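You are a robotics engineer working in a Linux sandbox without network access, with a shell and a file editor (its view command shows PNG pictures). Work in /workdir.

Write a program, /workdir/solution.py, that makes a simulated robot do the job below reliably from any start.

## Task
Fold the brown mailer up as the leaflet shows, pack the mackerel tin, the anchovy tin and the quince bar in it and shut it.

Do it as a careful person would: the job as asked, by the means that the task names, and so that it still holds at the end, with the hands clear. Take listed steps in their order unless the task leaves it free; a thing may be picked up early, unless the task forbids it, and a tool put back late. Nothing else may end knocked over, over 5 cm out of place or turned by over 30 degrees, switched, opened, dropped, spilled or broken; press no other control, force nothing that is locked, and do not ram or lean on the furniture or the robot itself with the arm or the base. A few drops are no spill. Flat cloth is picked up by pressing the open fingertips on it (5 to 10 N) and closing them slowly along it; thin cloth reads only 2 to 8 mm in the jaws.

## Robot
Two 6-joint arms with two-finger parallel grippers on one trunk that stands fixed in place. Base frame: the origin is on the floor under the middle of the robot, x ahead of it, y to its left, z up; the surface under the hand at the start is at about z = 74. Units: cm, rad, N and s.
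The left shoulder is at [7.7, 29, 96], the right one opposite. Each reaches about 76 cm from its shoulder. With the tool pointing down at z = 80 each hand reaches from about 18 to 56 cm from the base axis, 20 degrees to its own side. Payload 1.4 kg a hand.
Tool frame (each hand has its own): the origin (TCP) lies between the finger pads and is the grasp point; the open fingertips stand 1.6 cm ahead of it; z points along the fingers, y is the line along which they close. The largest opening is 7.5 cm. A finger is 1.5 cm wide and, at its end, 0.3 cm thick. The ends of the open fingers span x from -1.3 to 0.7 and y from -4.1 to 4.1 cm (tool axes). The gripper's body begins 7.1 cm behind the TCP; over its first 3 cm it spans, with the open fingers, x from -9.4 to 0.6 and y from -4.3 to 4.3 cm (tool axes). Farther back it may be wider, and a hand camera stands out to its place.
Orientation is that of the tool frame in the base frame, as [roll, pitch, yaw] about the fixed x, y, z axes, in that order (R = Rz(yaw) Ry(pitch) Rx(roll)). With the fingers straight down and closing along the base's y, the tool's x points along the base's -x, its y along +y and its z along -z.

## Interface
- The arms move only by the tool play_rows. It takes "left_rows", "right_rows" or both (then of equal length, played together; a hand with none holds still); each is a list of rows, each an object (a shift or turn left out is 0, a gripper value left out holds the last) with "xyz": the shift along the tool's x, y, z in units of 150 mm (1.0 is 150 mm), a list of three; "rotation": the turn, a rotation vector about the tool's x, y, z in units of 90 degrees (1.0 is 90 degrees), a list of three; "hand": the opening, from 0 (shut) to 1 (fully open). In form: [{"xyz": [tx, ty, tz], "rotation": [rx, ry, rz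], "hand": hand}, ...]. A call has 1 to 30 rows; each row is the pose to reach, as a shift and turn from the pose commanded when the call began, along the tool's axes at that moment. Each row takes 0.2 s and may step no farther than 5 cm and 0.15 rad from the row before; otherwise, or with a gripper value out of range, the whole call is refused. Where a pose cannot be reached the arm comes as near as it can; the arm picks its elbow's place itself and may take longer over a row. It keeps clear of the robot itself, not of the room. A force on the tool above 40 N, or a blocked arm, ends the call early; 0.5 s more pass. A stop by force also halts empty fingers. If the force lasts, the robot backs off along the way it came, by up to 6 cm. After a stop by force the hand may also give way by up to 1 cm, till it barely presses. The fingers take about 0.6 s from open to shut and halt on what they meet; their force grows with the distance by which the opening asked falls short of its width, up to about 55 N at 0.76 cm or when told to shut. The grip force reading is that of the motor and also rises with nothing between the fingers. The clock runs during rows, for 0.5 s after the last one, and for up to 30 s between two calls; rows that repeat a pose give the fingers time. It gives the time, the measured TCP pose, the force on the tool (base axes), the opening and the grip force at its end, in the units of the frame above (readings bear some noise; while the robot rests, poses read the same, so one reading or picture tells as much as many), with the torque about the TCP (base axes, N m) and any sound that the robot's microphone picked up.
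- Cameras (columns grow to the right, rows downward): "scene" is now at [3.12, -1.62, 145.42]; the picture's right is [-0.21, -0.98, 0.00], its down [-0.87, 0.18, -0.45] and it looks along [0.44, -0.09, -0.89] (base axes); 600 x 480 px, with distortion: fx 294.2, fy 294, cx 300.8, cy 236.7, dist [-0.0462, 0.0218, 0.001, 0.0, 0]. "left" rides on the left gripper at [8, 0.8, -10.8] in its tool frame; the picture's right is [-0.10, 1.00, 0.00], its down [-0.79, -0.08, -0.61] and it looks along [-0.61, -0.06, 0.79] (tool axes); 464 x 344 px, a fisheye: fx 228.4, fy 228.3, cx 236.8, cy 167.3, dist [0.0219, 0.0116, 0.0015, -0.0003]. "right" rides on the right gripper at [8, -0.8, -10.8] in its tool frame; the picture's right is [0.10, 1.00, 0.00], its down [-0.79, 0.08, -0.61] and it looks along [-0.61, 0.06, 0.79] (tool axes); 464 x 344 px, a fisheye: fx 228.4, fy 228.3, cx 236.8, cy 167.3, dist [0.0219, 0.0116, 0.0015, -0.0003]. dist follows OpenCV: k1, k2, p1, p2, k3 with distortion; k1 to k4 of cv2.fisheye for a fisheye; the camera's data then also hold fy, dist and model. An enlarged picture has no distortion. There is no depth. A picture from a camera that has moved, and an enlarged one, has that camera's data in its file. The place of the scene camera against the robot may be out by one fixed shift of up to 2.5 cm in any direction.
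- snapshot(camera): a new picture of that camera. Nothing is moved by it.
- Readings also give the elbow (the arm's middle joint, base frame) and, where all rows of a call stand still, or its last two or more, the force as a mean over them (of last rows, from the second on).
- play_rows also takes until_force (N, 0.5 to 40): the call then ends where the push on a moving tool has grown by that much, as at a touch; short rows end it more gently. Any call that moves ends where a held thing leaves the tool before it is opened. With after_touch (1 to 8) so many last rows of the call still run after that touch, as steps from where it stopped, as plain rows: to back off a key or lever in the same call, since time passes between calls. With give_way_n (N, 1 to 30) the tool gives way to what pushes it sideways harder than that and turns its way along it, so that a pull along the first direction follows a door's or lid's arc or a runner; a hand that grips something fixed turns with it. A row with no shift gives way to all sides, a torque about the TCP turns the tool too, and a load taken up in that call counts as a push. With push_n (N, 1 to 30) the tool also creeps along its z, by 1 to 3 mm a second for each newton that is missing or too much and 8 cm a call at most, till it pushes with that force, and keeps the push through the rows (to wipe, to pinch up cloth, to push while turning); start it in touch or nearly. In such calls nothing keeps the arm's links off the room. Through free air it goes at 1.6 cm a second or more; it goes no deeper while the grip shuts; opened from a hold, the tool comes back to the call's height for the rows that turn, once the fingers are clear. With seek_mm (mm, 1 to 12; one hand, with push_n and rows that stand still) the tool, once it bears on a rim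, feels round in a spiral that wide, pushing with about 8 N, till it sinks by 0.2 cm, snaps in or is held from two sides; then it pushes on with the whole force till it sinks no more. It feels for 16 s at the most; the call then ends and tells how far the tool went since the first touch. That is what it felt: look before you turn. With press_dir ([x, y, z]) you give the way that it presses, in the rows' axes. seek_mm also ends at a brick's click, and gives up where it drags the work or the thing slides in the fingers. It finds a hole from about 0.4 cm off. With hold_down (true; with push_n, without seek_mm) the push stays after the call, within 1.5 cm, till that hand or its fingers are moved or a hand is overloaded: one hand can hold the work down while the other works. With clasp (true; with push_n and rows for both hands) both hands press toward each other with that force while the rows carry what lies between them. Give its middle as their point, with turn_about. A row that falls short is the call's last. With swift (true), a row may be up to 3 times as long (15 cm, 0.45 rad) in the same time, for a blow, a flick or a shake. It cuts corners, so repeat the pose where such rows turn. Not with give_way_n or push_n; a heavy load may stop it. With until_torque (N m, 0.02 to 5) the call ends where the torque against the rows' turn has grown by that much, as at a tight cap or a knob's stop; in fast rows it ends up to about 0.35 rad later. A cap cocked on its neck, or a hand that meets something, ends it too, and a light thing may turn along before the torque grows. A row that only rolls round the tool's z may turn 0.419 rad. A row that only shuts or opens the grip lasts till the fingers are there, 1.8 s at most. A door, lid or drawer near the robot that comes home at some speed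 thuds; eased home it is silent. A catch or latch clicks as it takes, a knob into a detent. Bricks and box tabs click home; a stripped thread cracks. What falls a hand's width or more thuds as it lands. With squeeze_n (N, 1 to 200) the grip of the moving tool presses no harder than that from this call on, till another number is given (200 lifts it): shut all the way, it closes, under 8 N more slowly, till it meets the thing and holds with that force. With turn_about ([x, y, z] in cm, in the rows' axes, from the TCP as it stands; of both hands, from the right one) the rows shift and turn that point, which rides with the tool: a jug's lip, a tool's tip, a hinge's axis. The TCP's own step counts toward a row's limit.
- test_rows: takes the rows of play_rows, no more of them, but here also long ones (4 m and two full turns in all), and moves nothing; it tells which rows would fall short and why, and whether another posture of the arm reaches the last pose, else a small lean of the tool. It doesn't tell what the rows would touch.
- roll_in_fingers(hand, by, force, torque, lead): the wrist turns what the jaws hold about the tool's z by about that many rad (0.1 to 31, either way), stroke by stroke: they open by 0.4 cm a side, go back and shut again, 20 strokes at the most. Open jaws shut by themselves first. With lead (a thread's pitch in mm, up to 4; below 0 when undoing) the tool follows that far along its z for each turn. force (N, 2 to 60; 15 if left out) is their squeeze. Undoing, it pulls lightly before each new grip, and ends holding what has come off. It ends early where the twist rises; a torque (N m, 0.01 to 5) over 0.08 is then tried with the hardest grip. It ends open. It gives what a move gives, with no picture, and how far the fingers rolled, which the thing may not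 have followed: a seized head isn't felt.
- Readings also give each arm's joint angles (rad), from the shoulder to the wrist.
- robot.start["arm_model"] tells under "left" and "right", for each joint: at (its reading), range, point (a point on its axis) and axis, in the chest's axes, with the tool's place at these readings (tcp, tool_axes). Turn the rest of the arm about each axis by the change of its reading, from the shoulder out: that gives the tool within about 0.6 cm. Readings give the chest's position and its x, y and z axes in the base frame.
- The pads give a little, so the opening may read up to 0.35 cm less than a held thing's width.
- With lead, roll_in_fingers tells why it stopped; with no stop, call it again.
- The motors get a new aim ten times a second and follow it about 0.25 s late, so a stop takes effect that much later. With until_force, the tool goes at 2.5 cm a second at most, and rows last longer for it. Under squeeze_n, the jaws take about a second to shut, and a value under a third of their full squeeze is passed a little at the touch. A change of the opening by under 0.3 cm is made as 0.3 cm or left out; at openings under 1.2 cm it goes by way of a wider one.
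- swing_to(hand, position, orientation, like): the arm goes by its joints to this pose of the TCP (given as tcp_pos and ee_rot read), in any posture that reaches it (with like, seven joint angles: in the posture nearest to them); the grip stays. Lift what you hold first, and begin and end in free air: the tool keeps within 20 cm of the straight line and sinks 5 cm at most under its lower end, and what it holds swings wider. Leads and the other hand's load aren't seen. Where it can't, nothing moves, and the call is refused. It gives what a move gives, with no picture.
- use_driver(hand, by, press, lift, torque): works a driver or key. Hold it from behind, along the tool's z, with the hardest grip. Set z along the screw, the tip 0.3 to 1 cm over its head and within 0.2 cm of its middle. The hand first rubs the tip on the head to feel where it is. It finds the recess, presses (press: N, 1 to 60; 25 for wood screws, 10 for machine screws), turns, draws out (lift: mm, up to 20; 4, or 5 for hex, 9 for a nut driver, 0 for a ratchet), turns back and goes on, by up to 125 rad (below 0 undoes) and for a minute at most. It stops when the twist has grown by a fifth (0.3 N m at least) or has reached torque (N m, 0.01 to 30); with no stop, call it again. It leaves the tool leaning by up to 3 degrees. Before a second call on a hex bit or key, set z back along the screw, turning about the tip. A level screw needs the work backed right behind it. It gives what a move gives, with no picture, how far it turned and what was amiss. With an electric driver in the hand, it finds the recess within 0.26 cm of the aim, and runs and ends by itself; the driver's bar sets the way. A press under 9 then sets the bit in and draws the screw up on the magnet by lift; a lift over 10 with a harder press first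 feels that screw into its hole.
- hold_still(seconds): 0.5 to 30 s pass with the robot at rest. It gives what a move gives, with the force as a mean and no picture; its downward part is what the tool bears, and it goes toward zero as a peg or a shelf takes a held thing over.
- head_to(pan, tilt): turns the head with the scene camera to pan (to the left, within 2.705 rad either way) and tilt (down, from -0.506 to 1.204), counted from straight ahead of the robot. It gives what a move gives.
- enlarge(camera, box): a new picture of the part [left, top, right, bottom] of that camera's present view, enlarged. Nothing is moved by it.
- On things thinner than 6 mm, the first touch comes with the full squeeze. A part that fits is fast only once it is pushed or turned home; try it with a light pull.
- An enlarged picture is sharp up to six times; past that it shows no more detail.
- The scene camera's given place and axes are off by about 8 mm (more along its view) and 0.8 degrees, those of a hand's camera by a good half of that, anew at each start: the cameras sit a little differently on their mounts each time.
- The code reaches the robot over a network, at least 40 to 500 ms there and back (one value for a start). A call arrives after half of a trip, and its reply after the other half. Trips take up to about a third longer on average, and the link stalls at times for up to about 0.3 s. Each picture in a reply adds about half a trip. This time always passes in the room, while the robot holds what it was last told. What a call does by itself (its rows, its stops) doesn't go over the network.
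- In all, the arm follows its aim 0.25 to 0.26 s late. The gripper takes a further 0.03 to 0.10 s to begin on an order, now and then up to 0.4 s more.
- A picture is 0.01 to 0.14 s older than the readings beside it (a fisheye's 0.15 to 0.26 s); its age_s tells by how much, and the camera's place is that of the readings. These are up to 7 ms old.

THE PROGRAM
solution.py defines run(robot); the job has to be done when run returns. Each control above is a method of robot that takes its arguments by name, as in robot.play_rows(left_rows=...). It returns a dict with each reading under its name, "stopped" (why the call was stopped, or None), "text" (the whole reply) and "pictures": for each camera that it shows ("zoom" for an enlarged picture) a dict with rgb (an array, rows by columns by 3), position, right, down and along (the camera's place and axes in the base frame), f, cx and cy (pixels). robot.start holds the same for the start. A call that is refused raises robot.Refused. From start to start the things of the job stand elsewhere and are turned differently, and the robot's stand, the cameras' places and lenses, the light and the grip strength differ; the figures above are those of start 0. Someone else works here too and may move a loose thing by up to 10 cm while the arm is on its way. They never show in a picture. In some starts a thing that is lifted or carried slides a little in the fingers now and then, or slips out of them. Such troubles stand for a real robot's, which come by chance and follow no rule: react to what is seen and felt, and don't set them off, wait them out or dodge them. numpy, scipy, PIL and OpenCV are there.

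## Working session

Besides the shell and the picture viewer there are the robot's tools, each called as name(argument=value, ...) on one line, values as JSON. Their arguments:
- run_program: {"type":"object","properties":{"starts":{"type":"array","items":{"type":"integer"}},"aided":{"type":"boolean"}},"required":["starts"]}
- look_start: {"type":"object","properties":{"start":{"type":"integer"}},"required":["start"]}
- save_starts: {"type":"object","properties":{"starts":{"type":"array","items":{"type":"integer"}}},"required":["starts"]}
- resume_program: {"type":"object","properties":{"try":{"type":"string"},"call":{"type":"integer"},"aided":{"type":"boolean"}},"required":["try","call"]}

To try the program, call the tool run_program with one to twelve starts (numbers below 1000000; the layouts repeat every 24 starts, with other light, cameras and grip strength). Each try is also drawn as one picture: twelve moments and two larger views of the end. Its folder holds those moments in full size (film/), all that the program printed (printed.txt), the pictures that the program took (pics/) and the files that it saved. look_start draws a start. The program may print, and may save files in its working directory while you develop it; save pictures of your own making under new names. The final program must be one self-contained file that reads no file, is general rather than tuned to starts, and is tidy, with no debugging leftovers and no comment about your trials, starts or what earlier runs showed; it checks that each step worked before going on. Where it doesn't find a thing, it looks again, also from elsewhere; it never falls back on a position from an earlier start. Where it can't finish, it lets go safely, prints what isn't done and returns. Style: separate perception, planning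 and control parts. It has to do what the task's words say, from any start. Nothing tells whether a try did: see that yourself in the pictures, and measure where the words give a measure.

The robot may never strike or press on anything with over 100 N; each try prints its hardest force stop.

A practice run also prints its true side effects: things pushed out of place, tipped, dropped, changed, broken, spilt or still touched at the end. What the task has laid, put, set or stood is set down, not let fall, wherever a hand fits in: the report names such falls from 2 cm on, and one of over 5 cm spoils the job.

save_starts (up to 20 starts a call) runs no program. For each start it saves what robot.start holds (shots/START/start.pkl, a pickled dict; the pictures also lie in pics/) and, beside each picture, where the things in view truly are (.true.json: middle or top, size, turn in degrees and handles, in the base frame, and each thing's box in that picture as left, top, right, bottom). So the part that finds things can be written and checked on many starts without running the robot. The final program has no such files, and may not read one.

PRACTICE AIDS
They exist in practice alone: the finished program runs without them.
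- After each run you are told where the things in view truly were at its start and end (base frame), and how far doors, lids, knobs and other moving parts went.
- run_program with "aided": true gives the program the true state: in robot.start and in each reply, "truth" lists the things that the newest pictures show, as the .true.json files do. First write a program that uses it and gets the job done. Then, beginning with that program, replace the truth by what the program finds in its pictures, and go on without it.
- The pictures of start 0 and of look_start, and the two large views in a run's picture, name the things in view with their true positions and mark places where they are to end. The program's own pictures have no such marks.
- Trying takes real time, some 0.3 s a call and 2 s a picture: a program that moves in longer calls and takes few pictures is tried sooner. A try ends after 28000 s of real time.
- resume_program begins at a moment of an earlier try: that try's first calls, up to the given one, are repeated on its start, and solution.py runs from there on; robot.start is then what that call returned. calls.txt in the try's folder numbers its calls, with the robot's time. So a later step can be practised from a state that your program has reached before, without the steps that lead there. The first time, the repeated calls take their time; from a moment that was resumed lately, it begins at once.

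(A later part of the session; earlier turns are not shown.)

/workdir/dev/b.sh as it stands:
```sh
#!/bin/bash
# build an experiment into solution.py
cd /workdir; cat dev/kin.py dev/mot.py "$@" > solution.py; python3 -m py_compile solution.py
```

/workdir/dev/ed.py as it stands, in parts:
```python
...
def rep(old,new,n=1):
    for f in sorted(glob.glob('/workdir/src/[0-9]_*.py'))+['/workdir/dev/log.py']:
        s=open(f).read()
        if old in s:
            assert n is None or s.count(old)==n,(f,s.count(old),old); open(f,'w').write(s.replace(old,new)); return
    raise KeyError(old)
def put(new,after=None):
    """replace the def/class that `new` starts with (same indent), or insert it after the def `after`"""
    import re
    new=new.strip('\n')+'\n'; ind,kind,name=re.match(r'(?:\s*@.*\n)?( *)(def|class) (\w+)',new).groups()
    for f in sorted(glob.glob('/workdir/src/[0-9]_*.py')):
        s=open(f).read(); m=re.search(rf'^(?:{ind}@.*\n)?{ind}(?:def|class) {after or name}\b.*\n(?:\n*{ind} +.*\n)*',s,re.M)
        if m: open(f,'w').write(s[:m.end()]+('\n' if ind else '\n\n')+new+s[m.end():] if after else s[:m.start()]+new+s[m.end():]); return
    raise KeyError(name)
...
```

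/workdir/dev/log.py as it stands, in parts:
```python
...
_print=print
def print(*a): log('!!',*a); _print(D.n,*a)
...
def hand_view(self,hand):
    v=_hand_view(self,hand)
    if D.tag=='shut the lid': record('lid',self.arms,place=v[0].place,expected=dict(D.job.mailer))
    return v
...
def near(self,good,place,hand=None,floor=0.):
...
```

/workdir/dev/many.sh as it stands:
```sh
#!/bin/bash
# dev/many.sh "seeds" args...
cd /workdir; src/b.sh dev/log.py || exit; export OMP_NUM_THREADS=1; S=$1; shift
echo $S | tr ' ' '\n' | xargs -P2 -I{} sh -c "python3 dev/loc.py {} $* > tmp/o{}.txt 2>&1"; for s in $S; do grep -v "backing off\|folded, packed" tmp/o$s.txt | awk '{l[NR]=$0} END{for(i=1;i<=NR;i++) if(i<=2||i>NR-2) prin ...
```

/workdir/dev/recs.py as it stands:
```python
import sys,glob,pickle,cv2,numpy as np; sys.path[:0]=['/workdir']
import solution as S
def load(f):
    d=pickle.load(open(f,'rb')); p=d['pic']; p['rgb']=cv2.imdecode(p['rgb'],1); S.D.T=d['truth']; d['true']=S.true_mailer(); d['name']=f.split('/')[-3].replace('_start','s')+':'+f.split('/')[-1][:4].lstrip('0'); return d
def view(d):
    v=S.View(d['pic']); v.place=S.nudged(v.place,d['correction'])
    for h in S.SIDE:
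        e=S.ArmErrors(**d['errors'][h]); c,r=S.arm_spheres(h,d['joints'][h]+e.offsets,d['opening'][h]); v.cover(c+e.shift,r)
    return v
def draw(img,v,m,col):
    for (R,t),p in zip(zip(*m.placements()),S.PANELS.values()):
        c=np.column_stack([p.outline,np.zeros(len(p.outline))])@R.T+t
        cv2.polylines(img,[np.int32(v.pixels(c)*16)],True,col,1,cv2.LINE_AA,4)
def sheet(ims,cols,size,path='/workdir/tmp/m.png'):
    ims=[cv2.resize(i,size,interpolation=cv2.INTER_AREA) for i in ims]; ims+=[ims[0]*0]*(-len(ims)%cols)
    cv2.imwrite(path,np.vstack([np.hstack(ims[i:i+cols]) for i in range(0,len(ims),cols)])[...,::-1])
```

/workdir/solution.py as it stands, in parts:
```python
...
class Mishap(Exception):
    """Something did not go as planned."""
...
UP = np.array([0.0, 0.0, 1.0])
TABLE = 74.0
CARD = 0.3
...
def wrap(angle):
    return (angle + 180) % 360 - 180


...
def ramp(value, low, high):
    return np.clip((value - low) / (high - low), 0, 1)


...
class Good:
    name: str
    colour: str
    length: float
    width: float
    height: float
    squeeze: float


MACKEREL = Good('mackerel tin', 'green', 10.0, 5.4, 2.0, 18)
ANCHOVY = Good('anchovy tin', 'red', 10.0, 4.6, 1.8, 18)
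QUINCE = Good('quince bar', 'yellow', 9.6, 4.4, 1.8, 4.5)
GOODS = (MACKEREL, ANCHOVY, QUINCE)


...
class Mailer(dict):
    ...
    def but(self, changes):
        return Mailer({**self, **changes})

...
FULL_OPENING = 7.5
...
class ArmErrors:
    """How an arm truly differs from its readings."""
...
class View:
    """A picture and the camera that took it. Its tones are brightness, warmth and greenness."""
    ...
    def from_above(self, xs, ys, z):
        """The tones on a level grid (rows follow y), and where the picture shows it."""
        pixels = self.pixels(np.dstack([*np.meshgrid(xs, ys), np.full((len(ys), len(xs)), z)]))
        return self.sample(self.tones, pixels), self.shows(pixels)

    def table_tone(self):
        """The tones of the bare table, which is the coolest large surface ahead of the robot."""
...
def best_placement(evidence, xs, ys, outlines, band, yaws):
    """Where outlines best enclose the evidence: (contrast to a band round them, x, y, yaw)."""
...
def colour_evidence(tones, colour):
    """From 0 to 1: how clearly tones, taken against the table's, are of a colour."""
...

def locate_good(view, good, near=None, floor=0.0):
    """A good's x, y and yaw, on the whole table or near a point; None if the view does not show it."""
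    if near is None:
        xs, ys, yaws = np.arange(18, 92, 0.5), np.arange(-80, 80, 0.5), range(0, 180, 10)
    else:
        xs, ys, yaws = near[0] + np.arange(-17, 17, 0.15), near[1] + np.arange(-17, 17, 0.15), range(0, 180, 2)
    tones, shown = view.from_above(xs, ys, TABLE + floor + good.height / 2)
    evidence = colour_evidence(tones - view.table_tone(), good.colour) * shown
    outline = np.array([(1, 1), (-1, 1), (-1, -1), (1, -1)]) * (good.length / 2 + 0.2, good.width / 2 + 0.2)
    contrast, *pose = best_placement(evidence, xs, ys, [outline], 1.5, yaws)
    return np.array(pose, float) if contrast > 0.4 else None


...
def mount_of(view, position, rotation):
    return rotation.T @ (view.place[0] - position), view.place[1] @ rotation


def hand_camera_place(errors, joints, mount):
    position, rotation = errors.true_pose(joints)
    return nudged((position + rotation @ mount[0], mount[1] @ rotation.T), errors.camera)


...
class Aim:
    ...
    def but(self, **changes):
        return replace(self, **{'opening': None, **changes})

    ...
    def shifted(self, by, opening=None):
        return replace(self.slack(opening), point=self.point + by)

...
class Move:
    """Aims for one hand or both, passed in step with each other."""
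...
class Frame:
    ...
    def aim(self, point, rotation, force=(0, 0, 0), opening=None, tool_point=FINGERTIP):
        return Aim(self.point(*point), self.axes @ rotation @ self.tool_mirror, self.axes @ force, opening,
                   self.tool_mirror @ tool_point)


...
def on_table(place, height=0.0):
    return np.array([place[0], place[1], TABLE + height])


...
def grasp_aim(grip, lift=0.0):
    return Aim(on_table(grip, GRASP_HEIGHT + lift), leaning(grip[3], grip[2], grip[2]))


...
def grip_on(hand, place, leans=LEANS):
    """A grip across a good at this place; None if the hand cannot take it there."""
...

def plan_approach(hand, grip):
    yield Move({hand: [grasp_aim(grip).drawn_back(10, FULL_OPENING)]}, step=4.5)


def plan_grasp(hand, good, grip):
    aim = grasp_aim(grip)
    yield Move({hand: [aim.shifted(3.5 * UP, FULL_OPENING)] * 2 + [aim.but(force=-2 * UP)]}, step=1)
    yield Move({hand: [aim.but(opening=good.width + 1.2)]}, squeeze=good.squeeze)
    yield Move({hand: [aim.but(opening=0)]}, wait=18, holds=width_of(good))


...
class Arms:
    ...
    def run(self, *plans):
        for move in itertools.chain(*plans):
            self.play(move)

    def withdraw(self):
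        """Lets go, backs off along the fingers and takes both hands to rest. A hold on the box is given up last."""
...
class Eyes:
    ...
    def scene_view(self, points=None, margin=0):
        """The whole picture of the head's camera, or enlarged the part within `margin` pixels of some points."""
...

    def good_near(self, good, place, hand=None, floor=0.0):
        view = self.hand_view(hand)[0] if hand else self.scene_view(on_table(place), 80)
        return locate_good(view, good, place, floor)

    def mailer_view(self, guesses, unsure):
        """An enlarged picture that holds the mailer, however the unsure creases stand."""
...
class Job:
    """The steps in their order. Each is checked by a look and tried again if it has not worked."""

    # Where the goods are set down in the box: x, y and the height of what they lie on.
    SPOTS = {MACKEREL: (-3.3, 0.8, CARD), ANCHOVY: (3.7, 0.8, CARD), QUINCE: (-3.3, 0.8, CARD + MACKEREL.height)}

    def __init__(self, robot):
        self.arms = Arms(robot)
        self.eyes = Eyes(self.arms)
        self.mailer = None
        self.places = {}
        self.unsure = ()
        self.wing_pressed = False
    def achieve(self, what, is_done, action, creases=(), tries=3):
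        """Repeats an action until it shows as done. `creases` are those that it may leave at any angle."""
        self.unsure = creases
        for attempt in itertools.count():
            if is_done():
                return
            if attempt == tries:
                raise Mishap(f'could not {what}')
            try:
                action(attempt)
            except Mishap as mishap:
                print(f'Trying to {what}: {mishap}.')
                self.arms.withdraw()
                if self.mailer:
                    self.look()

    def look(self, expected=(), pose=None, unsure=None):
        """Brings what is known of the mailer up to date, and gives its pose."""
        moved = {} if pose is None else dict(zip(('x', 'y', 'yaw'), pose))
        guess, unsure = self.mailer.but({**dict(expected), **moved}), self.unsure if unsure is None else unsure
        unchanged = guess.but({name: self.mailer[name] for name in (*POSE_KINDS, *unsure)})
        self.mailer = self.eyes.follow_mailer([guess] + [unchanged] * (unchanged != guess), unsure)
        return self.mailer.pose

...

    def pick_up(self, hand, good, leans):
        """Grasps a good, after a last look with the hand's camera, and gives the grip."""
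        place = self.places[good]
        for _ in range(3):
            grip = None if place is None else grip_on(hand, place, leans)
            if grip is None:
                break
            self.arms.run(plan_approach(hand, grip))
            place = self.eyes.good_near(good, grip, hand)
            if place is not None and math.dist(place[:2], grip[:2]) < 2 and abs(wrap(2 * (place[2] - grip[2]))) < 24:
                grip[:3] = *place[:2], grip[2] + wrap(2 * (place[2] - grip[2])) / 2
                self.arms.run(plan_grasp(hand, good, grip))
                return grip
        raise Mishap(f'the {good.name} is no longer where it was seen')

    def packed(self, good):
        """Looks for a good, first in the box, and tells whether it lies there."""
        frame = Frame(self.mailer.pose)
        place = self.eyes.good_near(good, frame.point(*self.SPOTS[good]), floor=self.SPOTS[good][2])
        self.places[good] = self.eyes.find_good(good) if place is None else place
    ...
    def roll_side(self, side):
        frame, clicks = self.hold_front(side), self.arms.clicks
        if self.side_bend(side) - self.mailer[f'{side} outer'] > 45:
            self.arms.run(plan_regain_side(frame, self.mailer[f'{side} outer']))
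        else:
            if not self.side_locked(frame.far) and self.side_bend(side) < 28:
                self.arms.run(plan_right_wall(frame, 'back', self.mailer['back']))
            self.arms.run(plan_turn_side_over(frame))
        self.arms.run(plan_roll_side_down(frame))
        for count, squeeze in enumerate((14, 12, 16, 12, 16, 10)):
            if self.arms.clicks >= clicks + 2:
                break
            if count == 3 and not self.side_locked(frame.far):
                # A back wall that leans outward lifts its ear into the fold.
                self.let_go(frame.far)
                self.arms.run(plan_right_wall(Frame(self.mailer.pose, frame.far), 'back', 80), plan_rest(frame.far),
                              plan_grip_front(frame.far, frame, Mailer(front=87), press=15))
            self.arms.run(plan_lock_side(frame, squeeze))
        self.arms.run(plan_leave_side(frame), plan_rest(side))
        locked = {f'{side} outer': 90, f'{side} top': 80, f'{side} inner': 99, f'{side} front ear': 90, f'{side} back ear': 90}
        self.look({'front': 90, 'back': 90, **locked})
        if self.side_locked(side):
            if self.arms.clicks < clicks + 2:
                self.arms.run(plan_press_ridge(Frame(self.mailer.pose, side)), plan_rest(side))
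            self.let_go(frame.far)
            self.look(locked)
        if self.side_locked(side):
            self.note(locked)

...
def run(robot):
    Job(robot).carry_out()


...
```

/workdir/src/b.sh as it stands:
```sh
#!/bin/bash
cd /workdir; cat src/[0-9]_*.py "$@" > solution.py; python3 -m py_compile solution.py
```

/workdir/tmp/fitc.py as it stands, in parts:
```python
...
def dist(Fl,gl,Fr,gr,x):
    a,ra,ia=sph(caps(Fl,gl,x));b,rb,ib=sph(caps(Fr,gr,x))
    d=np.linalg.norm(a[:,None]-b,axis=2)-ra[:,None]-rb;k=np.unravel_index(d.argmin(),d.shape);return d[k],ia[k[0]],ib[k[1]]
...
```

View /workdir/tmp/m.png

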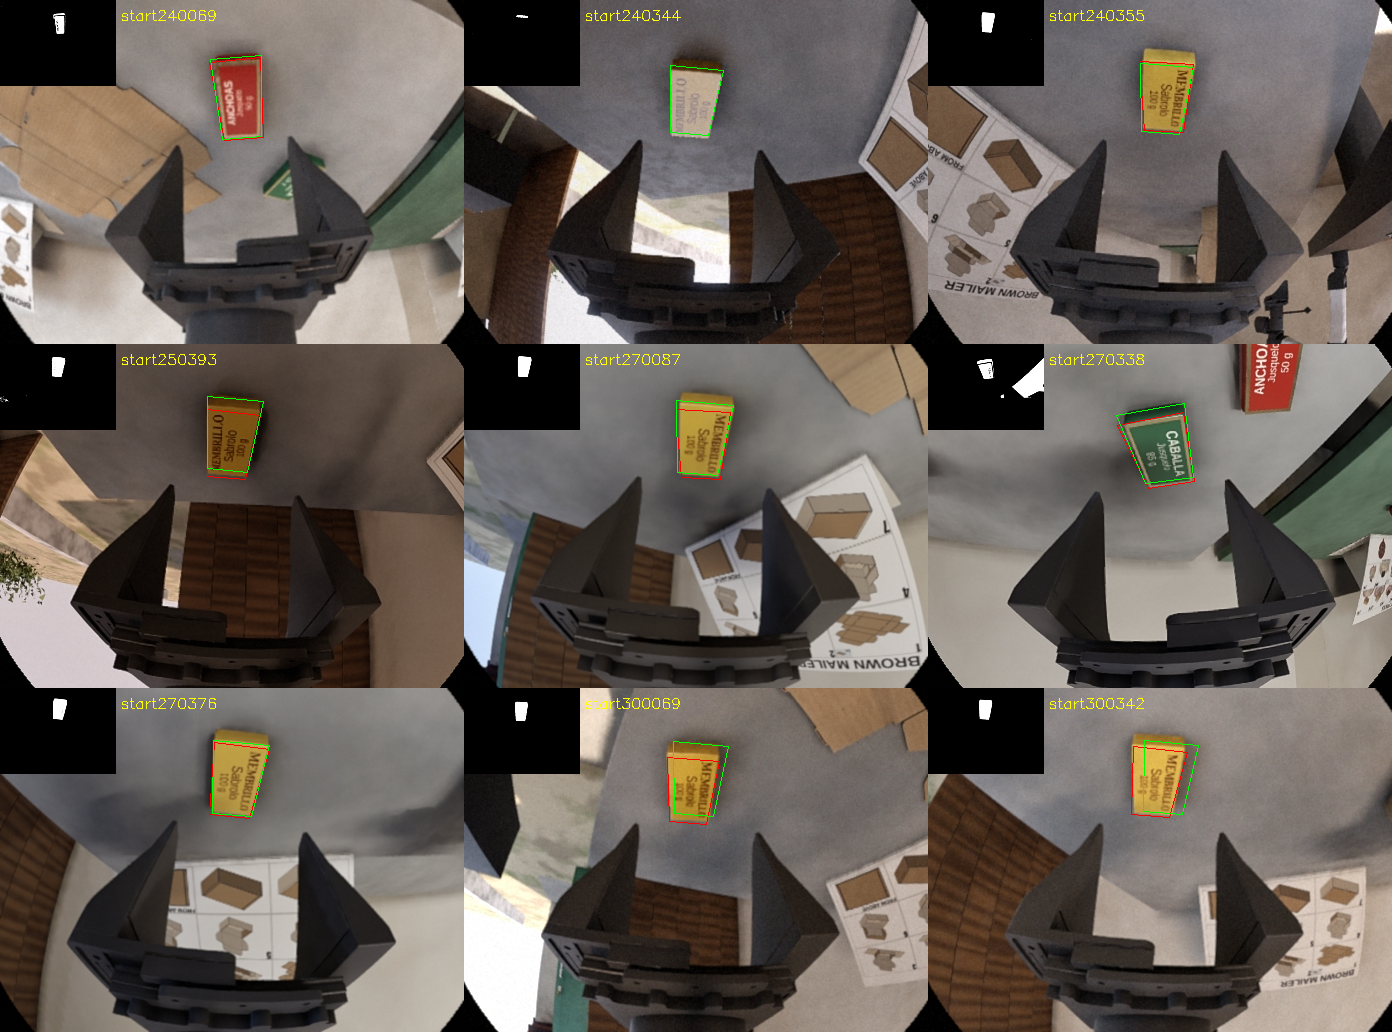

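```bash
cd /workdir && cat dev/ed.py | head -40 && cat > tmp/e.py <<'E'
from ed import *
rep("SPOTS = {MACKEREL: (-3.3, 0.8, CARD), ANCHOVY: (3.7, 0.8, CARD), QUINCE: (-3.3, 0.8, CARD + MACKEREL.height)}",
    "SPOTS = {MACKEREL: (-3.9, 0.8, CARD), ANCHOVY: (2.8, 0.8, CARD), QUINCE: (-3.9, 0.8, CARD + MACKEREL.height)}")
put('''def locate_good(view, good, near=None, floor=0.0):
    """A good's x, y and yaw, on the whole table or near a point; None if the view does not show it."""
    if near is None:
        xs, ys, yaws = np.arange(18, 92, 0.5), np.arange(-80, 80, 0.5), range(0, 180, 10)
    else:
        xs, ys, yaws = near[0] + np.arange(-17, 17, 0.15), near[1] + np.arange(-17, 17, 0.15), range(0, 180, 2)
    tones, shown = view.from_above(xs, ys, TABLE + floor + good.height / 2)
    evidence = colour_evidence(tones - view.table_tone(), good.colour) * shown
    contrast, *pose = best_placement(evidence, xs, ys, [good.outline], 1.5, yaws)
    return np.array(pose, float) if contrast > 0.4 else None
''')
put('''def locate_glaring_good(view, good, near):
    """For a good whose top mirrors the light, so that it shows bright and without colour."""
    xs, ys = near[0] + np.arange(-10, 10, 0.15), near[1] + np.arange(-10, 10, 0.15)
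    tones, shown = view.from_above(xs, ys, TABLE + good.height)
    evidence = ramp(tones[..., 0] - np.median(tones[..., 0]), 0.05, 0.25) * shown
    contrast, *pose = best_placement(evidence, xs, ys, [good.outline], 1.0, range(0, 180, 3))
    return np.array(pose, float) if contrast > 0.5 else None
''', after='locate_good')
rep('''    squeeze: float


MACKEREL''','''    squeeze: float

    @property
    def outline(self):
        return np.array([(1, 1), (-1, 1), (-1, -1), (1, -1)]) * (self.length / 2 + 0.2, self.width / 2 + 0.2)


MACKEREL''')
put('''    def good_near(self, good, place, hand=None, floor=0.0):
        view = self.hand_view(hand)[0] if hand else self.scene_view(on_table(place), 80)
        found = locate_good(view, good, place, floor)
        return locate_glaring_good(view, good, place) if found is None and hand else found
''')
put('''def plan_straddle(hand, grip):
    """The open fingers come just below a good's top, where they would press only lightly if it had been moved."""
    yield Move({hand: [grasp_aim(grip, 3.5)] * 2 + [grasp_aim(grip, 1.3)]}, step=1)
''', after='plan_approach')
rep("""    yield Move({hand: [aim.shifted(3.5 * UP, FULL_OPENING)] * 2 + [aim.but(force=-2 * UP)]}, step=1)
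    yield Move({hand: [aim.but(opening=good.width + 1.2)]}, squeeze=good.squeeze)""",
"""    yield Move({hand: [aim.but(force=-2 * UP)]}, step=1)
    yield Move({hand: [aim.but(opening=good.width + 1.2)]}, squeeze=good.squeeze)""")
put('''def fits_grip(place, grip):
    return place is not None and math.dist(place[:2], grip[:2]) < 2 and abs(wrap(2 * (place[2] - grip[2]))) < 24
''', after='grip_on')
put('''    def pick_up(self, hand, good, leans):
        """Grasps a good, following it with the hand's camera on the way down, and gives the grip."""
        place = self.places[good]
        for _ in range(3):
            grip = None if place is None else grip_on(hand, place, leans)
            if grip is None:
                break
            self.arms.run(plan_approach(hand, grip))
            place = self.eyes.good_near(good, grip, hand)
            if fits_grip(place, grip):
                grip[:3] = *place[:2], grip[2] + wrap(2 * (place[2] - grip[2])) / 2
                self.arms.run(plan_straddle(hand, grip))
                place = self.eyes.good_near(good, grip, hand)
                if place is None or fits_grip(place, grip):
                    self.arms.run(plan_grasp(hand, good, grip))
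                    return grip
                self.arms.run(plan_approach(hand, grip))
        raise Mishap(f'the {good.name} is no longer where it was seen')
''')
rep('''        for count, squeeze in enumerate((14, 12, 16, 12, 16, 10)):
            if self.arms.clicks >= clicks + 2:
                break
            if count == 3 and not''','''        for count, squeeze in enumerate((14, 12, 16, 12, 16, 10, 14, 12, 16)):
            if self.arms.clicks >= clicks + 2:
                break
            if count == 5 and not''')
rep('''            try:
                action(attempt)
            except Mishap as mishap:
                print(f'Trying to {what}: {mishap}.')
                self.arms.withdraw()
                if self.mailer:
                    self.look()
''','''            try:
                action(attempt)
            except Mishap as mishap:
                print(f'Trying to {what}: {mishap}.')
                self.arms.withdraw()
                if self.mailer:
                    self.look()
''')
E
./py tmp/e.py && src/b.sh dev/log.py && cat > tmp/h2.py <<'E'
from recs import *
from solution import *
for f in sorted(glob.glob('runs/08[568]_*/rec/*_good.pkl')):
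    d=load(f)
    if not d['hand']: continue
    g=[x for x in GOODS if x.name==d['good']][0]
    v=View(d['pic']); h=d['hand']; mount=mount_of(v,*d['read'][h]); v.place=hand_camera_place(ArmErrors(**d['errors'][h]),d['joints'][h],mount)
    a=locate_glaring_good(v,g,d['near'])
    if a is not None or d['found'] is None: S._print(d['name'],g.name,d['found'],a,d['near'],d['truth'][g.name]['centre'])
E
./py tmp/h2.py; dev/lg 9 150 175 | cut -c1-200
```

```text
import glob
def rep(old,new,n=1):
    for f in sorted(glob.glob('/workdir/src/[0-9]_*.py'))+['/workdir/dev/log.py']:
        s=open(f).read()
        if old in s:
            assert n is None or s.count(old)==n,(f,s.count(old),old); open(f,'w').write(s.replace(old,new)); return
    raise KeyError(old)
def put(new,after=None):
    """replace the def/class that `new` starts with (same indent), or insert it after the def `after`"""
    import re
    new=new.strip('\n')+'\n'; ind,kind,name=re.match(r'(?:\s*@.*\n)?( *)(def|class) (\w+)',new).groups()
    for f in sorted(glob.glob('/workdir/src/[0-9]_*.py')):
        s=open(f).read(); m=re.search(rf'^(?:{ind}@.*\n)?{ind}(?:def|class) {after or name}\b.*\n(?:\n*{ind} +.*\n)*',s,re.M)
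        if m: open(f,'w').write(s[:m.end()]+('\n' if ind else '\n\n')+new+s[m.end():] if after else s[:m.start()]+new+s[m.end():]); return
    raise KeyError(name)
def drop(name):
    import re
    for f in sorted(glob.glob('/workdir/src/[0-9]_*.py')):
        s=open(f).read(); m=re.search(rf'^( *)def {name}\b.*\n(?:\n*\1 +.*\n)*\n*',s,re.M)
        if m: open(f,'w').write(s[:m.start()]+s[m.end():]); return
    raise KeyError(name)
085s33:69 anchovy tin [ 46.7   27.15 108.  ] [39.15 31.75 90.  ] [ 46.6   27.35 112.    25.  ] [46.6, 27.8, 74.9]
085s40:69 anchovy tin [ 44.45  28.15 152.  ] [44.55 35.    0.  ] [ 44.5  27.6 148.   25. ] [44.6, 27.7, 74.9]
086s55:333 mackerel tin [43.4 46.3  0. ] [38.85 52.7   0.  ] [ 43.6  45.6 190.   25. ] [43.5, 45.6, 75.0]
086s61:303 mackerel tin [50.4 41.8 20. ] [45.7  48.05  0.  ] [ 50.45  40.95 194.    25.  ] [50.4, 41.3, 75.0]
086s61:322 anchovy tin [ 30.3   42.65 120.  ] [ 23.65  45.6  102.  ] [ 30.8   42.25 120.    25.  ] [30.5, 42.4, 74.9]
086s61:336 anchovy tin [ 34.95  43.8  120.  ] [27.7  47.35 90.  ] [ 35.15  43.55 118.    25.  ] [35.0, 43.5, 74.9]
086s66:302 mackerel tin [38.75 50.65 22.  ] [34.35 56.75  0.  ] [ 39.1   49.65 206.    25.  ] [39.1, 49.7, 75.0]
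088s24:344 quince bar None [ 37.6 -49.1  60. ] [ 38.45 -48.85  60.    25.  ] [37.9, -48.6, 74.9]
088s25:71 mackerel tin [49.2 31.7 70. ] [41.95 35.85 90.  ] [ 49.1   31.15 248.    25.  ] [49.3, 31.5, 75.0]
088s25:353 mackerel tin [47.4  41.55 10.  ] [41.95 45.1  33.  ] [ 47.45  41.15 194.    25.  ] [47.4, 41.6, 75.0]
088s25:372 anchovy tin [38.75 50.95 30.  ] [36.15 42.65  0.  ] [ 38.95  50.1  210.    25.  ] [38.9, 50.5, 74.9]
088s27:338 mackerel tin [51.5  42.35 26.  ] [48.6 49.2  0. ] [ 50.8  42.1 200.   25. ] [50.6, 42.0, 75.0]
088s27:357 anchovy tin [38.75 48.   28.  ] [31.5 52.  90. ] [ 38.95  47.3  206.    25.  ] [38.6, 47.1, 74.9]
088s30:304 mackerel tin [39.15 44.7  20.  ] [35.05 51.25  0.  ] [ 39.8   44.15 202.    25.  ] [39.8, 45.3, 75.0]
088s30:323 anchovy tin [50.95 51.1  28.  ] [46.55 57.5   0.  ] [ 51.3  50.1 202.   25. ] [51.4, 51.1, 74.9]
151 grip_front0 |l -2.8,-6.6,3.8 d0.3,0.2,0.5 w3.77
152 grip_front1 box 40.1,2.2,-87 |l -2.8,-7.1,3.8 d0.4,0.3,0.5 w0.26
153 grip_front2 F=88 B=90 |l -2.8,-6.6,3.8 d0.3,0.2,0.5 w0.26
155 lift_side0 |r 27.7,-1.1,10.8 d-0.4,-0.6,-0.2
156 lift_side1 box 40.1,3.3,-84 z2.2 t10 |l -3.2,-6.0,6.8 w0.26
157 lift_side2 |r 20.8,-3.2,1.0
158 lift_side3 box 40.8,2.5,-85 ro=10 rt=6 ri=6 |l -2.8,-6.6,3.8 d0.4,0.5,0.5 w0.26
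159 lift_side4 rt=1 ri=1 |r 26.9,-2.3,11.9
160 rest0 |r 43.0,-16.8,20.1 d-0.4,0.5,0.1
== lock the right wall (call 161, 329s)
162 right_wall0 B=75 |r 10.1,1.1,7.8 d-0.5,-0.2,0.5 w3.13
163 right_wall1 B=78 |r 10.3,0.9,6.3 d-0.3,-0.4,0.5 w3.12
164 right_wall2 B=84 Ld=-5 |r 10.3,0.4,5.9 d-0.3,-0.7,0.3 w2.86
165 right_wall3 B=74 |r 10.2,1.3,10.0 d-0.4,-0.6,-0.4 w4.44
166 turn_side_over0 B=84 Ld=-3 ro=14 |r 20.5,-0.9,0.9 |l -2.8,-6.5,3.6 w0.26
167 turn_side_over1 rw=86 ro=89 rt=4 |r 10.4,-0.6,10.6 d-0.4,0.3,0.5
168 turn_side_over2 rbe=90 rw=125 rt=11 ri=9 |r 9.3,-0.6,10.4 d0.1,0.4,1.1 w1.45 |l -2.8,-6.5,3.6 w0.26
169 turn_side_over3 B=81 rfe=91 rbe=96 rw=98 rt=67 |r 4.8,-0.6,8.1 d-0.3,0.4,1.4 w6.58 |l -2.8,-6.5,3.5 w0.26   r.root1>r.wing:5
170 roll_side_down0 box 41.0,3.1,-84 B=75 Ld=15 rw=128 rt=38 ri=73 |r 10.3,-0.2,5.9 d-0.6,1.1,4.0 w3.55   r.root1>r.wing:32
171 roll_side_down1 lbe=88 rbe=92 rt=17 ri=105 |r 9.8,-0.2,6.1 d-1.2,1.4,4.6 w2.52   r.root1>r.wing:49
172 lock_side0 rw=125 rt=26 ri=93 |r 9.1,-0.2,6.2 d-1.4,1.5,4.4 w2.59   r.root1>r.wing:22
!! Trying to lock the right wall: the right fingers stand 2.59 cm apart, which does not fit the double wall.
```

```bash
cd /workdir && for r in runs/08[68]_*; do awk '/== turn the box/{p=1} /turn_side_over1/{p=0} {if(match($0,/B=[0-9]+/)){b=substr($0,RSTART+2,RLENGTH-2); if(p) printf "%s:%s ",$2,b; else l=b}} /== turn the box/{printf "start:%s ",l}' $r/log.txt | cut -c1-330; echo; done; cat dev/loc.py; grep -n "def \|^class " dev/sim.py
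```

```text
start:87 slide_box0:83 fold_ear1:76 fold_ear1:65 right_wall2:92 right_wall3:88 

start:86 slide_box0:83 slide_box0:78 fold_ear1:72 fold_ear1:64 right_wall2:91 right_wall3:86 

start:88 slide_box0:81 slide_box0:77 fold_ear1:64 right_wall2:92 right_wall3:89 

start:87 slide_box0:77 fold_ear1:69 fold_ear1:62 fold_ear2:65 right_wall2:92 right_wall3:86 

start:86 slide_box0:78 slide_box0:74 fold_ear1:63 right_wall2:92 right_wall3:87 

start:86 slide_box0:78 slide_box0:74 fold_ear1:69 fold_ear1:62 right_wall2:92 right_wall3:87 

start:86 slide_box0:79 fold_ear1:73 fold_ear1:64 right_wall2:92 right_wall3:87 

start:87 slide_box0:78 fold_ear1:74 fold_ear1:63 right_wall2:92 right_wall3:88 

"""python3 dev/loc.py seed [err=.3] [from=step_words] [to=step words] [film=az,el,scale] [only=regex]: job in the local sim, log in tmp/L<seed>.txt"""
import sys,time,glob,re; sys.path[:0]=['/workdir','/workdir/dev']
import sim,solution as S
seed=int(sys.argv[1]); o=dict(a.split('=') for a in sys.argv[2:]); err=float(o.get('err',.3)); D=S.D
S.go_local(); D.noise=err/.3; D.rng=S.np.random.default_rng(seed); D.out=open(f'/workdir/tmp/L{seed}.txt','w'); D.ckdir=f'/workdir/tmp/ck{seed}'; D.until=o.get('to','').replace('_',' '); t=time.time()
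S._print=lambda *a:print(seed,*[str(x)[:130] for x in a],flush=True)
if 'film' in o: az,el,sc=map(float,o['film'].split(',')); D.film=dict(az=az,el=el,scale=sc,size=(300,240))
if 'from' in o: job=S.resume(None,glob.glob(f"{D.ckdir}/*{o['from']}*")[0]); r=job.arms.robot
else: r=sim.Robot(seed,err=err); S.keep(r.start); job=S.Job(r)
if 'mu' in o:
    for n in('tip','mid'):
        for k in(1,-1): r.m.geom(f'left {n}{k}').friction[0]=float(o['mu'])
if 'stiff' in o: r.len[r.N.index('flap')]=float(o['stiff'])
if 'off' in o: job.arms.errors['left'].shift=job.arms.errors['left'].shift+S.np.array(eval(o['off']))
if 'once' in o: S.Job.achieve.__globals__['_achieve'].__defaults__=((),1)
try: job.carry_out()
except S.Done: pass
print(seed,f'{r.d.time:.0f}s worst {r.worst:.0f}',S.changes(S.true_mailer(),{n:{'top':80,'ner':99}.get(n[-3:],90) for n in S.CREASES}))
if D.film:
    tags=[l for l in open(D.out.name) if l[0].isdigit()]; r.frames=[f for f,l in zip(r.frames,tags) if re.search(o.get('only',''),l)][:12]; r.film(cols=4)
9:def v(a,k=.01): return ' '.join(f'{x*k:.6g}' for x in np.ravel(a))
10:def layout(n):
18:def collision_outline(n):
28:def build(rng,mu):
30:    def mesh(name,pts): assets.append(f'<mesh name="{name}" vertex="{v(pts)}"/>'); return f'type="mesh" mesh="{name}" name="{name}"'
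31:    def panel(n):
36:    def arm(h):
62:def hinge_len(n): return 20 if n in('front','back') else 18 if n in('lid','flap') else 5.8 if n.endswith('ear') else 11.7 if n.endswith('wing') else 13.1 if n.endswith('top') else 12.3 if n.endswith('inner') else 12.8
63:class Robot:
66:    def __init__(s,seed=0,pose=None,bent={},err=1.,items=None,latched=()):
87:    def creases(s):
96:    def force(s,h):
99:    def run(s,T,to={},g={}):
113:    def angles(s): return dict(zip(s.N,np.degrees(s.d.qpos[s.qi])))
114:    def place(s,n):
116:    def reply(s,text='',stopped=None):
125:    def play_rows(s,squeeze_n=None,**k):
152:    def swing_to(s,hand,position,orientation,**k):
156:    def hold_still(s,seconds): s.run(seconds); return s.reply()
157:    def snapshot(s,**k): return s.reply()
159:    def touched(s,least=.3,now=False):
162:    def view(s,tag='',az=200,el=35,at=None,scale=9,size=(400,320)):
180:    def film(s,path='/workdir/tmp/m.png',cols=4):
```

```bash
cd /workdir && cat > tmp/e.py <<'E'
from ed import *
put('''def locate_glaring_good(view, good, near):
    """For a good right at a point, if its top mirrors the light so that it shows bright and without colour."""
    steps = np.arange(-10, 10, 0.15)
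    tones, shown = view.from_above(near[0] + steps, near[1] + steps, TABLE + good.height)
    evidence = ramp(tones[..., 0] - np.median(tones[..., 0]), 0.05, 0.25) * shown * (np.hypot(*np.meshgrid(steps, steps)) < 8)
    contrast, x, y, yaw = best_placement(evidence, steps, steps, [good.outline], 1.0, range(0, 180, 3))
    return np.array([near[0] + x, near[1] + y, yaw]) if contrast > 0.5 and math.hypot(x, y) < 2.5 else None
''')
E
./py tmp/e.py && src/b.sh dev/log.py && ./py tmp/h2.py; python3 dev/loc.py 9 from=lock_the_right once=1 film=160,40,7 'only=right_wall|turn_side_over[01]' | tail -2
```

```text
088s24:344 quince bar None [ 37.6 -49.1  60. ] [ 38.45 -48.85  60.    25.  ] [37.9, -48.6, 74.9]
9 235 Stopped: could not lock the right wall. Not done: folding the mailer, packing the goods, shutting the lid.
9 467s worst 36 box 41.7,4.9,-83 F=85 B=75 Ld=8 Tk=-0 lfe=94 lbe=87 lw=-0 lo=0 lt=0 li=-0 rbe=86 rw=65 ro=59 rt=37 ri=62 
```

View /workdir/tmp/m.png

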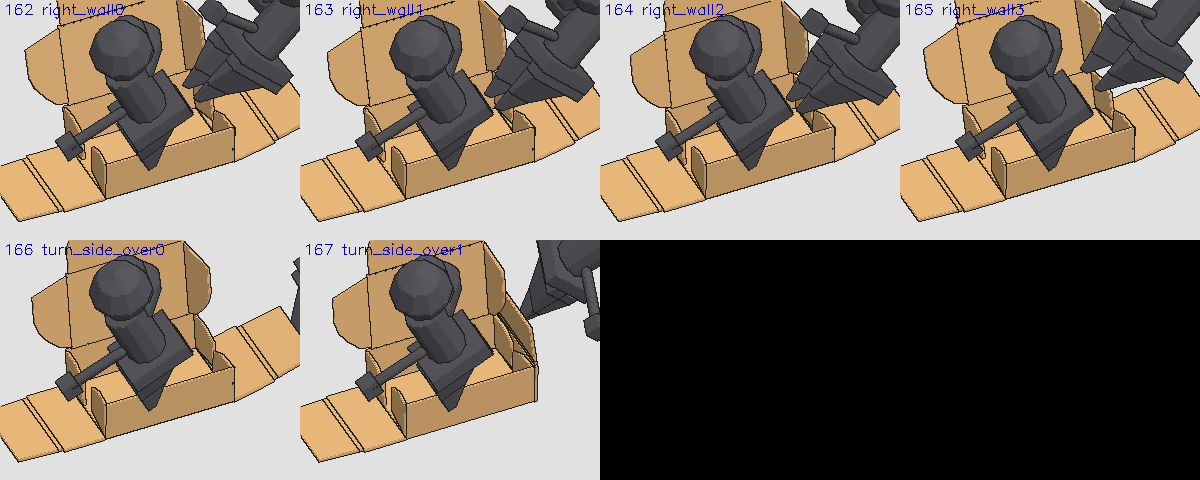

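```bash
cd /workdir
dev/many.sh "2" from=pack_the_mackerel to=left_wing; src/b.sh dev/log.py
```

```text
2 483s worst 29 box 41.3,0.5,-93 F=85 B=87 Ld=-1 Tk=-0 lw=-0 rw=-0 
```

run_program(starts=[32,35,36,38,39,41,43,44,45,46,52,53], aided=true)

```text
start 32: the program ran to its end; ended at 948 s after 394 calls; force stops 0; side effects: none; picture: runs/089_start32/film.png
truly, at the start (base frame, cm): brown mailer middle [44.0, 5.7, 74.1], turned -47.0 degrees; mackerel tin middle [52.9, 52.7, 75.0], turned -80.0 degrees; brown mailer inside top [44.3, 5.9, 74.3], turned -47.0 degrees; anchovy tin middle [65.7, 40.0, 74.9], turned 6.0 degrees; quince bar middle [58.4, -36.2, 74.9], turned 4.0 degrees; brown mailer left inner wall middle [30.1, 20.6, 74.1], turned to 0.0 degrees (shut 90.0, open 0.0); brown mailer left wall top middle [32.4, 18.1, 74.1], turned to 0.0 degrees (shut 90.0, open 0.0); brown mailer left outer wall middle [34.8, 15.5, 74.1], turned to 0.0 degrees (shut 90.0, open 0.0); brown mailer left back ear middle [42.1, 21.5, 74.1], turned to 0.0 degrees (shut 90.0, open 0.0); brown mailer left front ear middle [28.4, 8.6, 74.1], turned to -0.0 degrees (shut 90.0, open 0.0); brown mailer front wall middle [37.0, -0.8, 74.1], turned to 0.0 degrees (shut 90.0, open 0.0); brown mailer left lid wing middle [50.1, 27.1, 74.1], turned to 0.0 degrees (shut 90.0, open 0.0); brown mailer right front ear middle [45.9, -10.2, 74.1], turned to -0.0 degrees (shut 90.0, open 0.0); brown mailer back wall middle [51.0, 12.2, 74.1], turned to -0.0 degrees (shut 90.0, open 0.0); brown mailer lid middle [57.9, 18.6, 74.1], turned to 0.0 degrees (shut 90.0, open 0.0); brown mailer right outer wall middle [53.2, -4.2, 74.1], turned to 0.0 degrees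 (shut 90.0, open 0.0)
truly, at the end (base frame, cm): brown mailer middle [40.3, 3.7, 74.1], turned -90.0 degrees; mackerel tin middle [52.9, 52.7, 75.0], turned -80.0 degrees; brown mailer inside top [40.7, 3.6, 74.3], turned -90.0 degrees; anchovy tin middle [65.7, 40.0, 74.9], turned 6.0 degrees; quince bar middle [58.4, -36.2, 74.9], turned 4.0 degrees; brown mailer left inner wall middle [40.4, 24.1, 74.2], turned to 0.3 degrees (shut 90.0, open 0.0); brown mailer left wall top middle [40.4, 20.6, 74.2], turned to 0.4 degrees (shut 90.0, open 0.0); brown mailer left front ear middle [36.4, 13.8, 77.5], turned to 86.7 degrees (shut 90.0, open 0.0); brown mailer left lid wing middle [47.8, 15.1, 86.8], turned to 0.0 degrees (shut 90.0, open 0.0); brown mailer left outer wall middle [40.4, 17.2, 74.2], turned to 0.1 degrees (shut 90.0, open 0.0); brown mailer left back ear middle [44.1, 13.7, 77.4], turned to 88.4 degrees (shut 90.0, open 0.0); brown mailer right wall top middle [40.2, -10.6, 79.4], turned to 36.4 degrees (shut 90.0, open 0.0); brown mailer right inner wall middle [40.2, -7.7, 80.8], turned to 71.8 degrees (shut 90.0, open 0.0); brown mailer right outer wall middle [40.2, -8.6, 76.6], turned to 51.6 degrees (shut 90.0, open 0.0); brown mailer right lid wing middle [47.7, -8.0, 86.8], turned to -1.4 degrees (shut 90.0, open 0.0); brown mailer right front ear middle [36.3, -6.4, 77.5], turned to 88.7 degrees (shut 90.0, open 0.0)
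truly, parts that move: brown mailer left inner wall turns from 90 (shut) to 0 (open) degrees: 0 at the start, 0 to 0.3 on the way, 0.3 at the end; brown mailer left wall top turns from 90 (shut) to 0 (open) degrees: 0 at the start, 0 to 0.5 on the way, 0.4 at the end; brown mailer left outer wall turns from 90 (shut) to 0 (open) degrees: 0 at the start, 0 to 4.3 on the way, 0.1 at the end; brown mailer left back ear turns from 90 (shut) to 0 (open) degrees: 0 at the start, -31.7 to 172 on the way, 88.4 at the end; brown mailer left front ear turns from 90 (shut) to 0 (open) degrees: -0 at the start, -33.2 to 169.7 on the way, 86.7 at the end; brown mailer front wall turns from 90 (shut) to 0 (open) degrees: 0 at the start, 0 to 150.7 on the way, 82.2 at the end; brown mailer left lid wing turns from 90 (shut) to 0 (open) degrees: 0 at the start, 0 to 0 on the way, 0 at the end; brown mailer right front ear turns from 90 (shut) to 0 (open) degrees: -0 at the start, -33.2 to 172 on the way, 88.7 at the end
115 Trying to raise the front wall: the left fingers stand 0.0 cm apart, which does not fit the front wall.
389 Stopped: could not lock the right wall. Not done: folding the mailer, packing the goods, shutting the lid.

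start 35: the program ran to its end; ended at 1024 s after 543 calls; force stops 0; side effects: quince bar was dropped, not set down; quince bar was let fall 6 cm into its place; picture: runs/089_start35/film.png
truly, at the start (base frame, cm): brown mailer middle [48.5, 2.8, 74.1], turned -147.0 degrees; mackerel tin middle [49.8, 32.2, 75.0], turned 148.0 degrees; brown mailer inside top [48.8, 2.5, 74.3], turned -147.0 degrees; anchovy tin middle [64.1, 35.7, 74.9], turned 128.0 degrees; quince bar middle [39.9, -20.4, 74.9], turned 61.0 degrees; brown mailer right inner wall middle [31.4, -8.2, 74.1], turned to 0.0 degrees (shut 90.0, open 0.0); brown mailer right wall top middle [34.3, -6.4, 74.1], turned to 0.0 degrees (shut 90.0, open 0.0); brown mailer right outer wall middle [37.2, -4.5, 74.1], turned to 0.0 degrees (shut 90.0, open 0.0); brown mailer right front ear middle [32.6, 3.8, 74.1], turned to -0.0 degrees (shut 90.0, open 0.0); brown mailer right back ear middle [42.8, -12.1, 74.1], turned to 0.0 degrees (shut 90.0, open 0.0); brown mailer front wall middle [43.4, 10.8, 74.1], turned to 0.0 degrees (shut 90.0, open 0.0); brown mailer right lid wing middle [49.2, -19.5, 74.1], turned to 0.0 degrees (shut 90.0, open 0.0); brown mailer back wall middle [53.7, -5.2, 74.1], turned to -0.0 degrees (shut 90.0, open 0.0); brown mailer lid middle [58.8, -13.1, 74.1], turned to 0.0 degrees (shut 90.0, open 0.0); brown mailer left front ear middle [54.2, 17.7, 74.1], turned to -0.0 degrees (shut 90.0, open 0.0); brown mailer left outer wall middle [59.9, 10.1, 74.1], turned to 0.0 degrees (shut 90.0, open 0.0)
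truly, at the end (base frame, cm): brown mailer middle [46.6, 12.5, 74.1], turned -96.0 degrees; mackerel tin middle [46.7, 17.3, 75.3], turned 173.0 degrees; brown mailer inside top [47.0, 12.4, 74.3], turned -96.0 degrees; anchovy tin middle [46.4, 10.4, 75.2], turned 172.0 degrees; quince bar middle [44.6, -0.1, 74.9], turned -6.0 degrees; brown mailer left wall top middle [47.7, 22.4, 80.5], turned to 80.4 degrees (shut 90.0, open 0.0); brown mailer left outer wall middle [47.8, 22.8, 77.3], turned to 89.6 degrees (shut 90.0, open 0.0); brown mailer left inner wall middle [47.7, 22.1, 77.5], turned to 98.8 degrees (shut 90.0, open 0.0); brown mailer left lid wing middle [54.4, 23.2, 86.8], turned to 0.1 degrees (shut 90.0, open 0.0); brown mailer front wall middle [40.3, 13.2, 77.3], turned to 90.1 degrees (shut 90.0, open 0.0); brown mailer tuck flap middle [53.2, 11.7, 95.7], turned to -1.2 degrees (shut 90.0, open 0.0); brown mailer lid middle [53.1, 11.7, 86.7], turned to -0.1 degrees (shut 90.0, open 0.0); brown mailer back wall middle [53.0, 11.8, 77.3], turned to 89.7 degrees (shut 90.0, open 0.0)
truly, parts that move: brown mailer right inner wall turns from 90 (shut) to 0 (open) degrees: 0 at the start, 0 to 110.1 on the way, 95.4 at the end; brown mailer right wall top turns from 90 (shut) to 0 (open) degrees: 0 at the start, 0 to 99.1 on the way, 83.9 at the end; brown mailer right outer wall turns from 90 (shut) to 0 (open) degrees: 0 at the start, -0.4 to 90.4 on the way, 89.6 at the end; brown mailer right front ear turns from 90 (shut) to 0 (open) degrees: -0 at the start, -30.5 to 172 on the way, 89.6 at the end; brown mailer right back ear turns from 90 (shut) to 0 (open) degrees: 0 at the start, -31.4 to 171.2 on the way, 89.6 at the end; brown mailer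 front wall turns from 90 (shut) to 0 (open) degrees: 0 at the start, -0.2 to 149.9 on the way, 90.1 at the end; brown mailer right lid wing turns from 90 (shut) to 0 (open) degrees: 0 at the start, 0 to 0.1 on the way, 0.1 at the end; brown mailer back wall turns from 90 (shut) to 0 (open) degrees: -0 at the start, -0 to 150.2 on the way, 89.7 at the end
316 Trying to pack the anchovy tin: the anchovy tin is no longer where it was seen.
319 While backing off: the left hand cannot reach [58.4 55.3 93.8]
388 Trying to pack the quince bar: the left fingers stand 5.41 cm apart, which does not fit the quince bar.
404 Trying to pack the quince bar: the left fingers stand 5.41 cm apart, which does not fit the quince bar.
420 Trying to pack the quince bar: the left fingers stand 5.41 cm apart, which does not fit the quince bar.
434 Trying to pack the quince bar: the left fingers stand 5.41 cm apart, which does not fit the quince bar.
450 Trying to pack the quince bar: the left fingers stand 5.41 cm apart, which does not fit the quince bar.
464 Trying to pack the quince bar: the left fingers stand 5.38 cm apart, which does not fit the quince bar.
478 Trying to pack the quince bar: the left fingers stand 5.38 cm apart, which does not fit the quince bar.
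492 Trying to pack the quince bar: the left fingers stand 5.38 cm apart, which does not fit the quince bar.
506 Trying to pack the quince bar: the left fingers stand 5.38 cm apart, which does not fit the quince bar.
520 Trying to pack the quince bar: the left fingers stand 5.38 cm apart, which does not fit the quince bar.
534 Trying to pack the quince bar: the left fingers stand 5.38 cm apart, which does not fit the quince bar.
541 Stopped: could not pack the quince bar. Not done: packing the goods, shutting the lid.

start 36: the program ran to its end; ended at 839 s after 476 calls; force stops 0; side effects: none; picture: runs/089_start36/film.png
truly, at the start (base frame, cm): brown mailer middle [50.1, -8.7, 74.1], turned 9.0 degrees; mackerel tin middle [61.2, 24.7, 75.0], turned 82.0 degrees; brown mailer inside top [50.1, -8.3, 74.3], turned 9.0 degrees; anchovy tin middle [37.5, 37.8, 74.9], turned 178.0 degrees; quince bar middle [40.0, -42.1, 74.9], turned -79.0 degrees; brown mailer left lid wing middle [35.7, 8.3, 74.1], turned to 0.0 degrees (shut 90.0, open 0.0); brown mailer left back ear middle [35.9, -1.5, 74.1], turned to 0.0 degrees (shut 90.0, open 0.0); brown mailer left inner wall middle [30.0, -12.0, 74.1], turned to 0.0 degrees (shut 90.0, open 0.0); brown mailer lid middle [47.1, 10.0, 74.1], turned to 0.0 degrees (shut 90.0, open 0.0); brown mailer tuck flap middle [45.6, 18.9, 74.1], turned to -0.0 degrees (shut 90.0, open 0.0); brown mailer left wall top middle [33.4, -11.4, 74.1], turned to 0.0 degrees (shut 90.0, open 0.0); brown mailer left outer wall middle [36.8, -10.9, 74.1], turned to 0.0 degrees (shut 90.0, open 0.0); brown mailer left front ear middle [38.9, -20.1, 74.1], turned to -0.0 degrees (shut 90.0, open 0.0); brown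 mailer back wall middle [48.6, 0.7, 74.1], turned to -0.0 degrees (shut 90.0, open 0.0); brown mailer front wall middle [51.6, -18.1, 74.1], turned to 0.0 degrees (shut 90.0, open 0.0); brown mailer right lid wing middle [58.5, 12.0, 74.1], turned to 0.0 degrees (shut 90.0, open 0.0)
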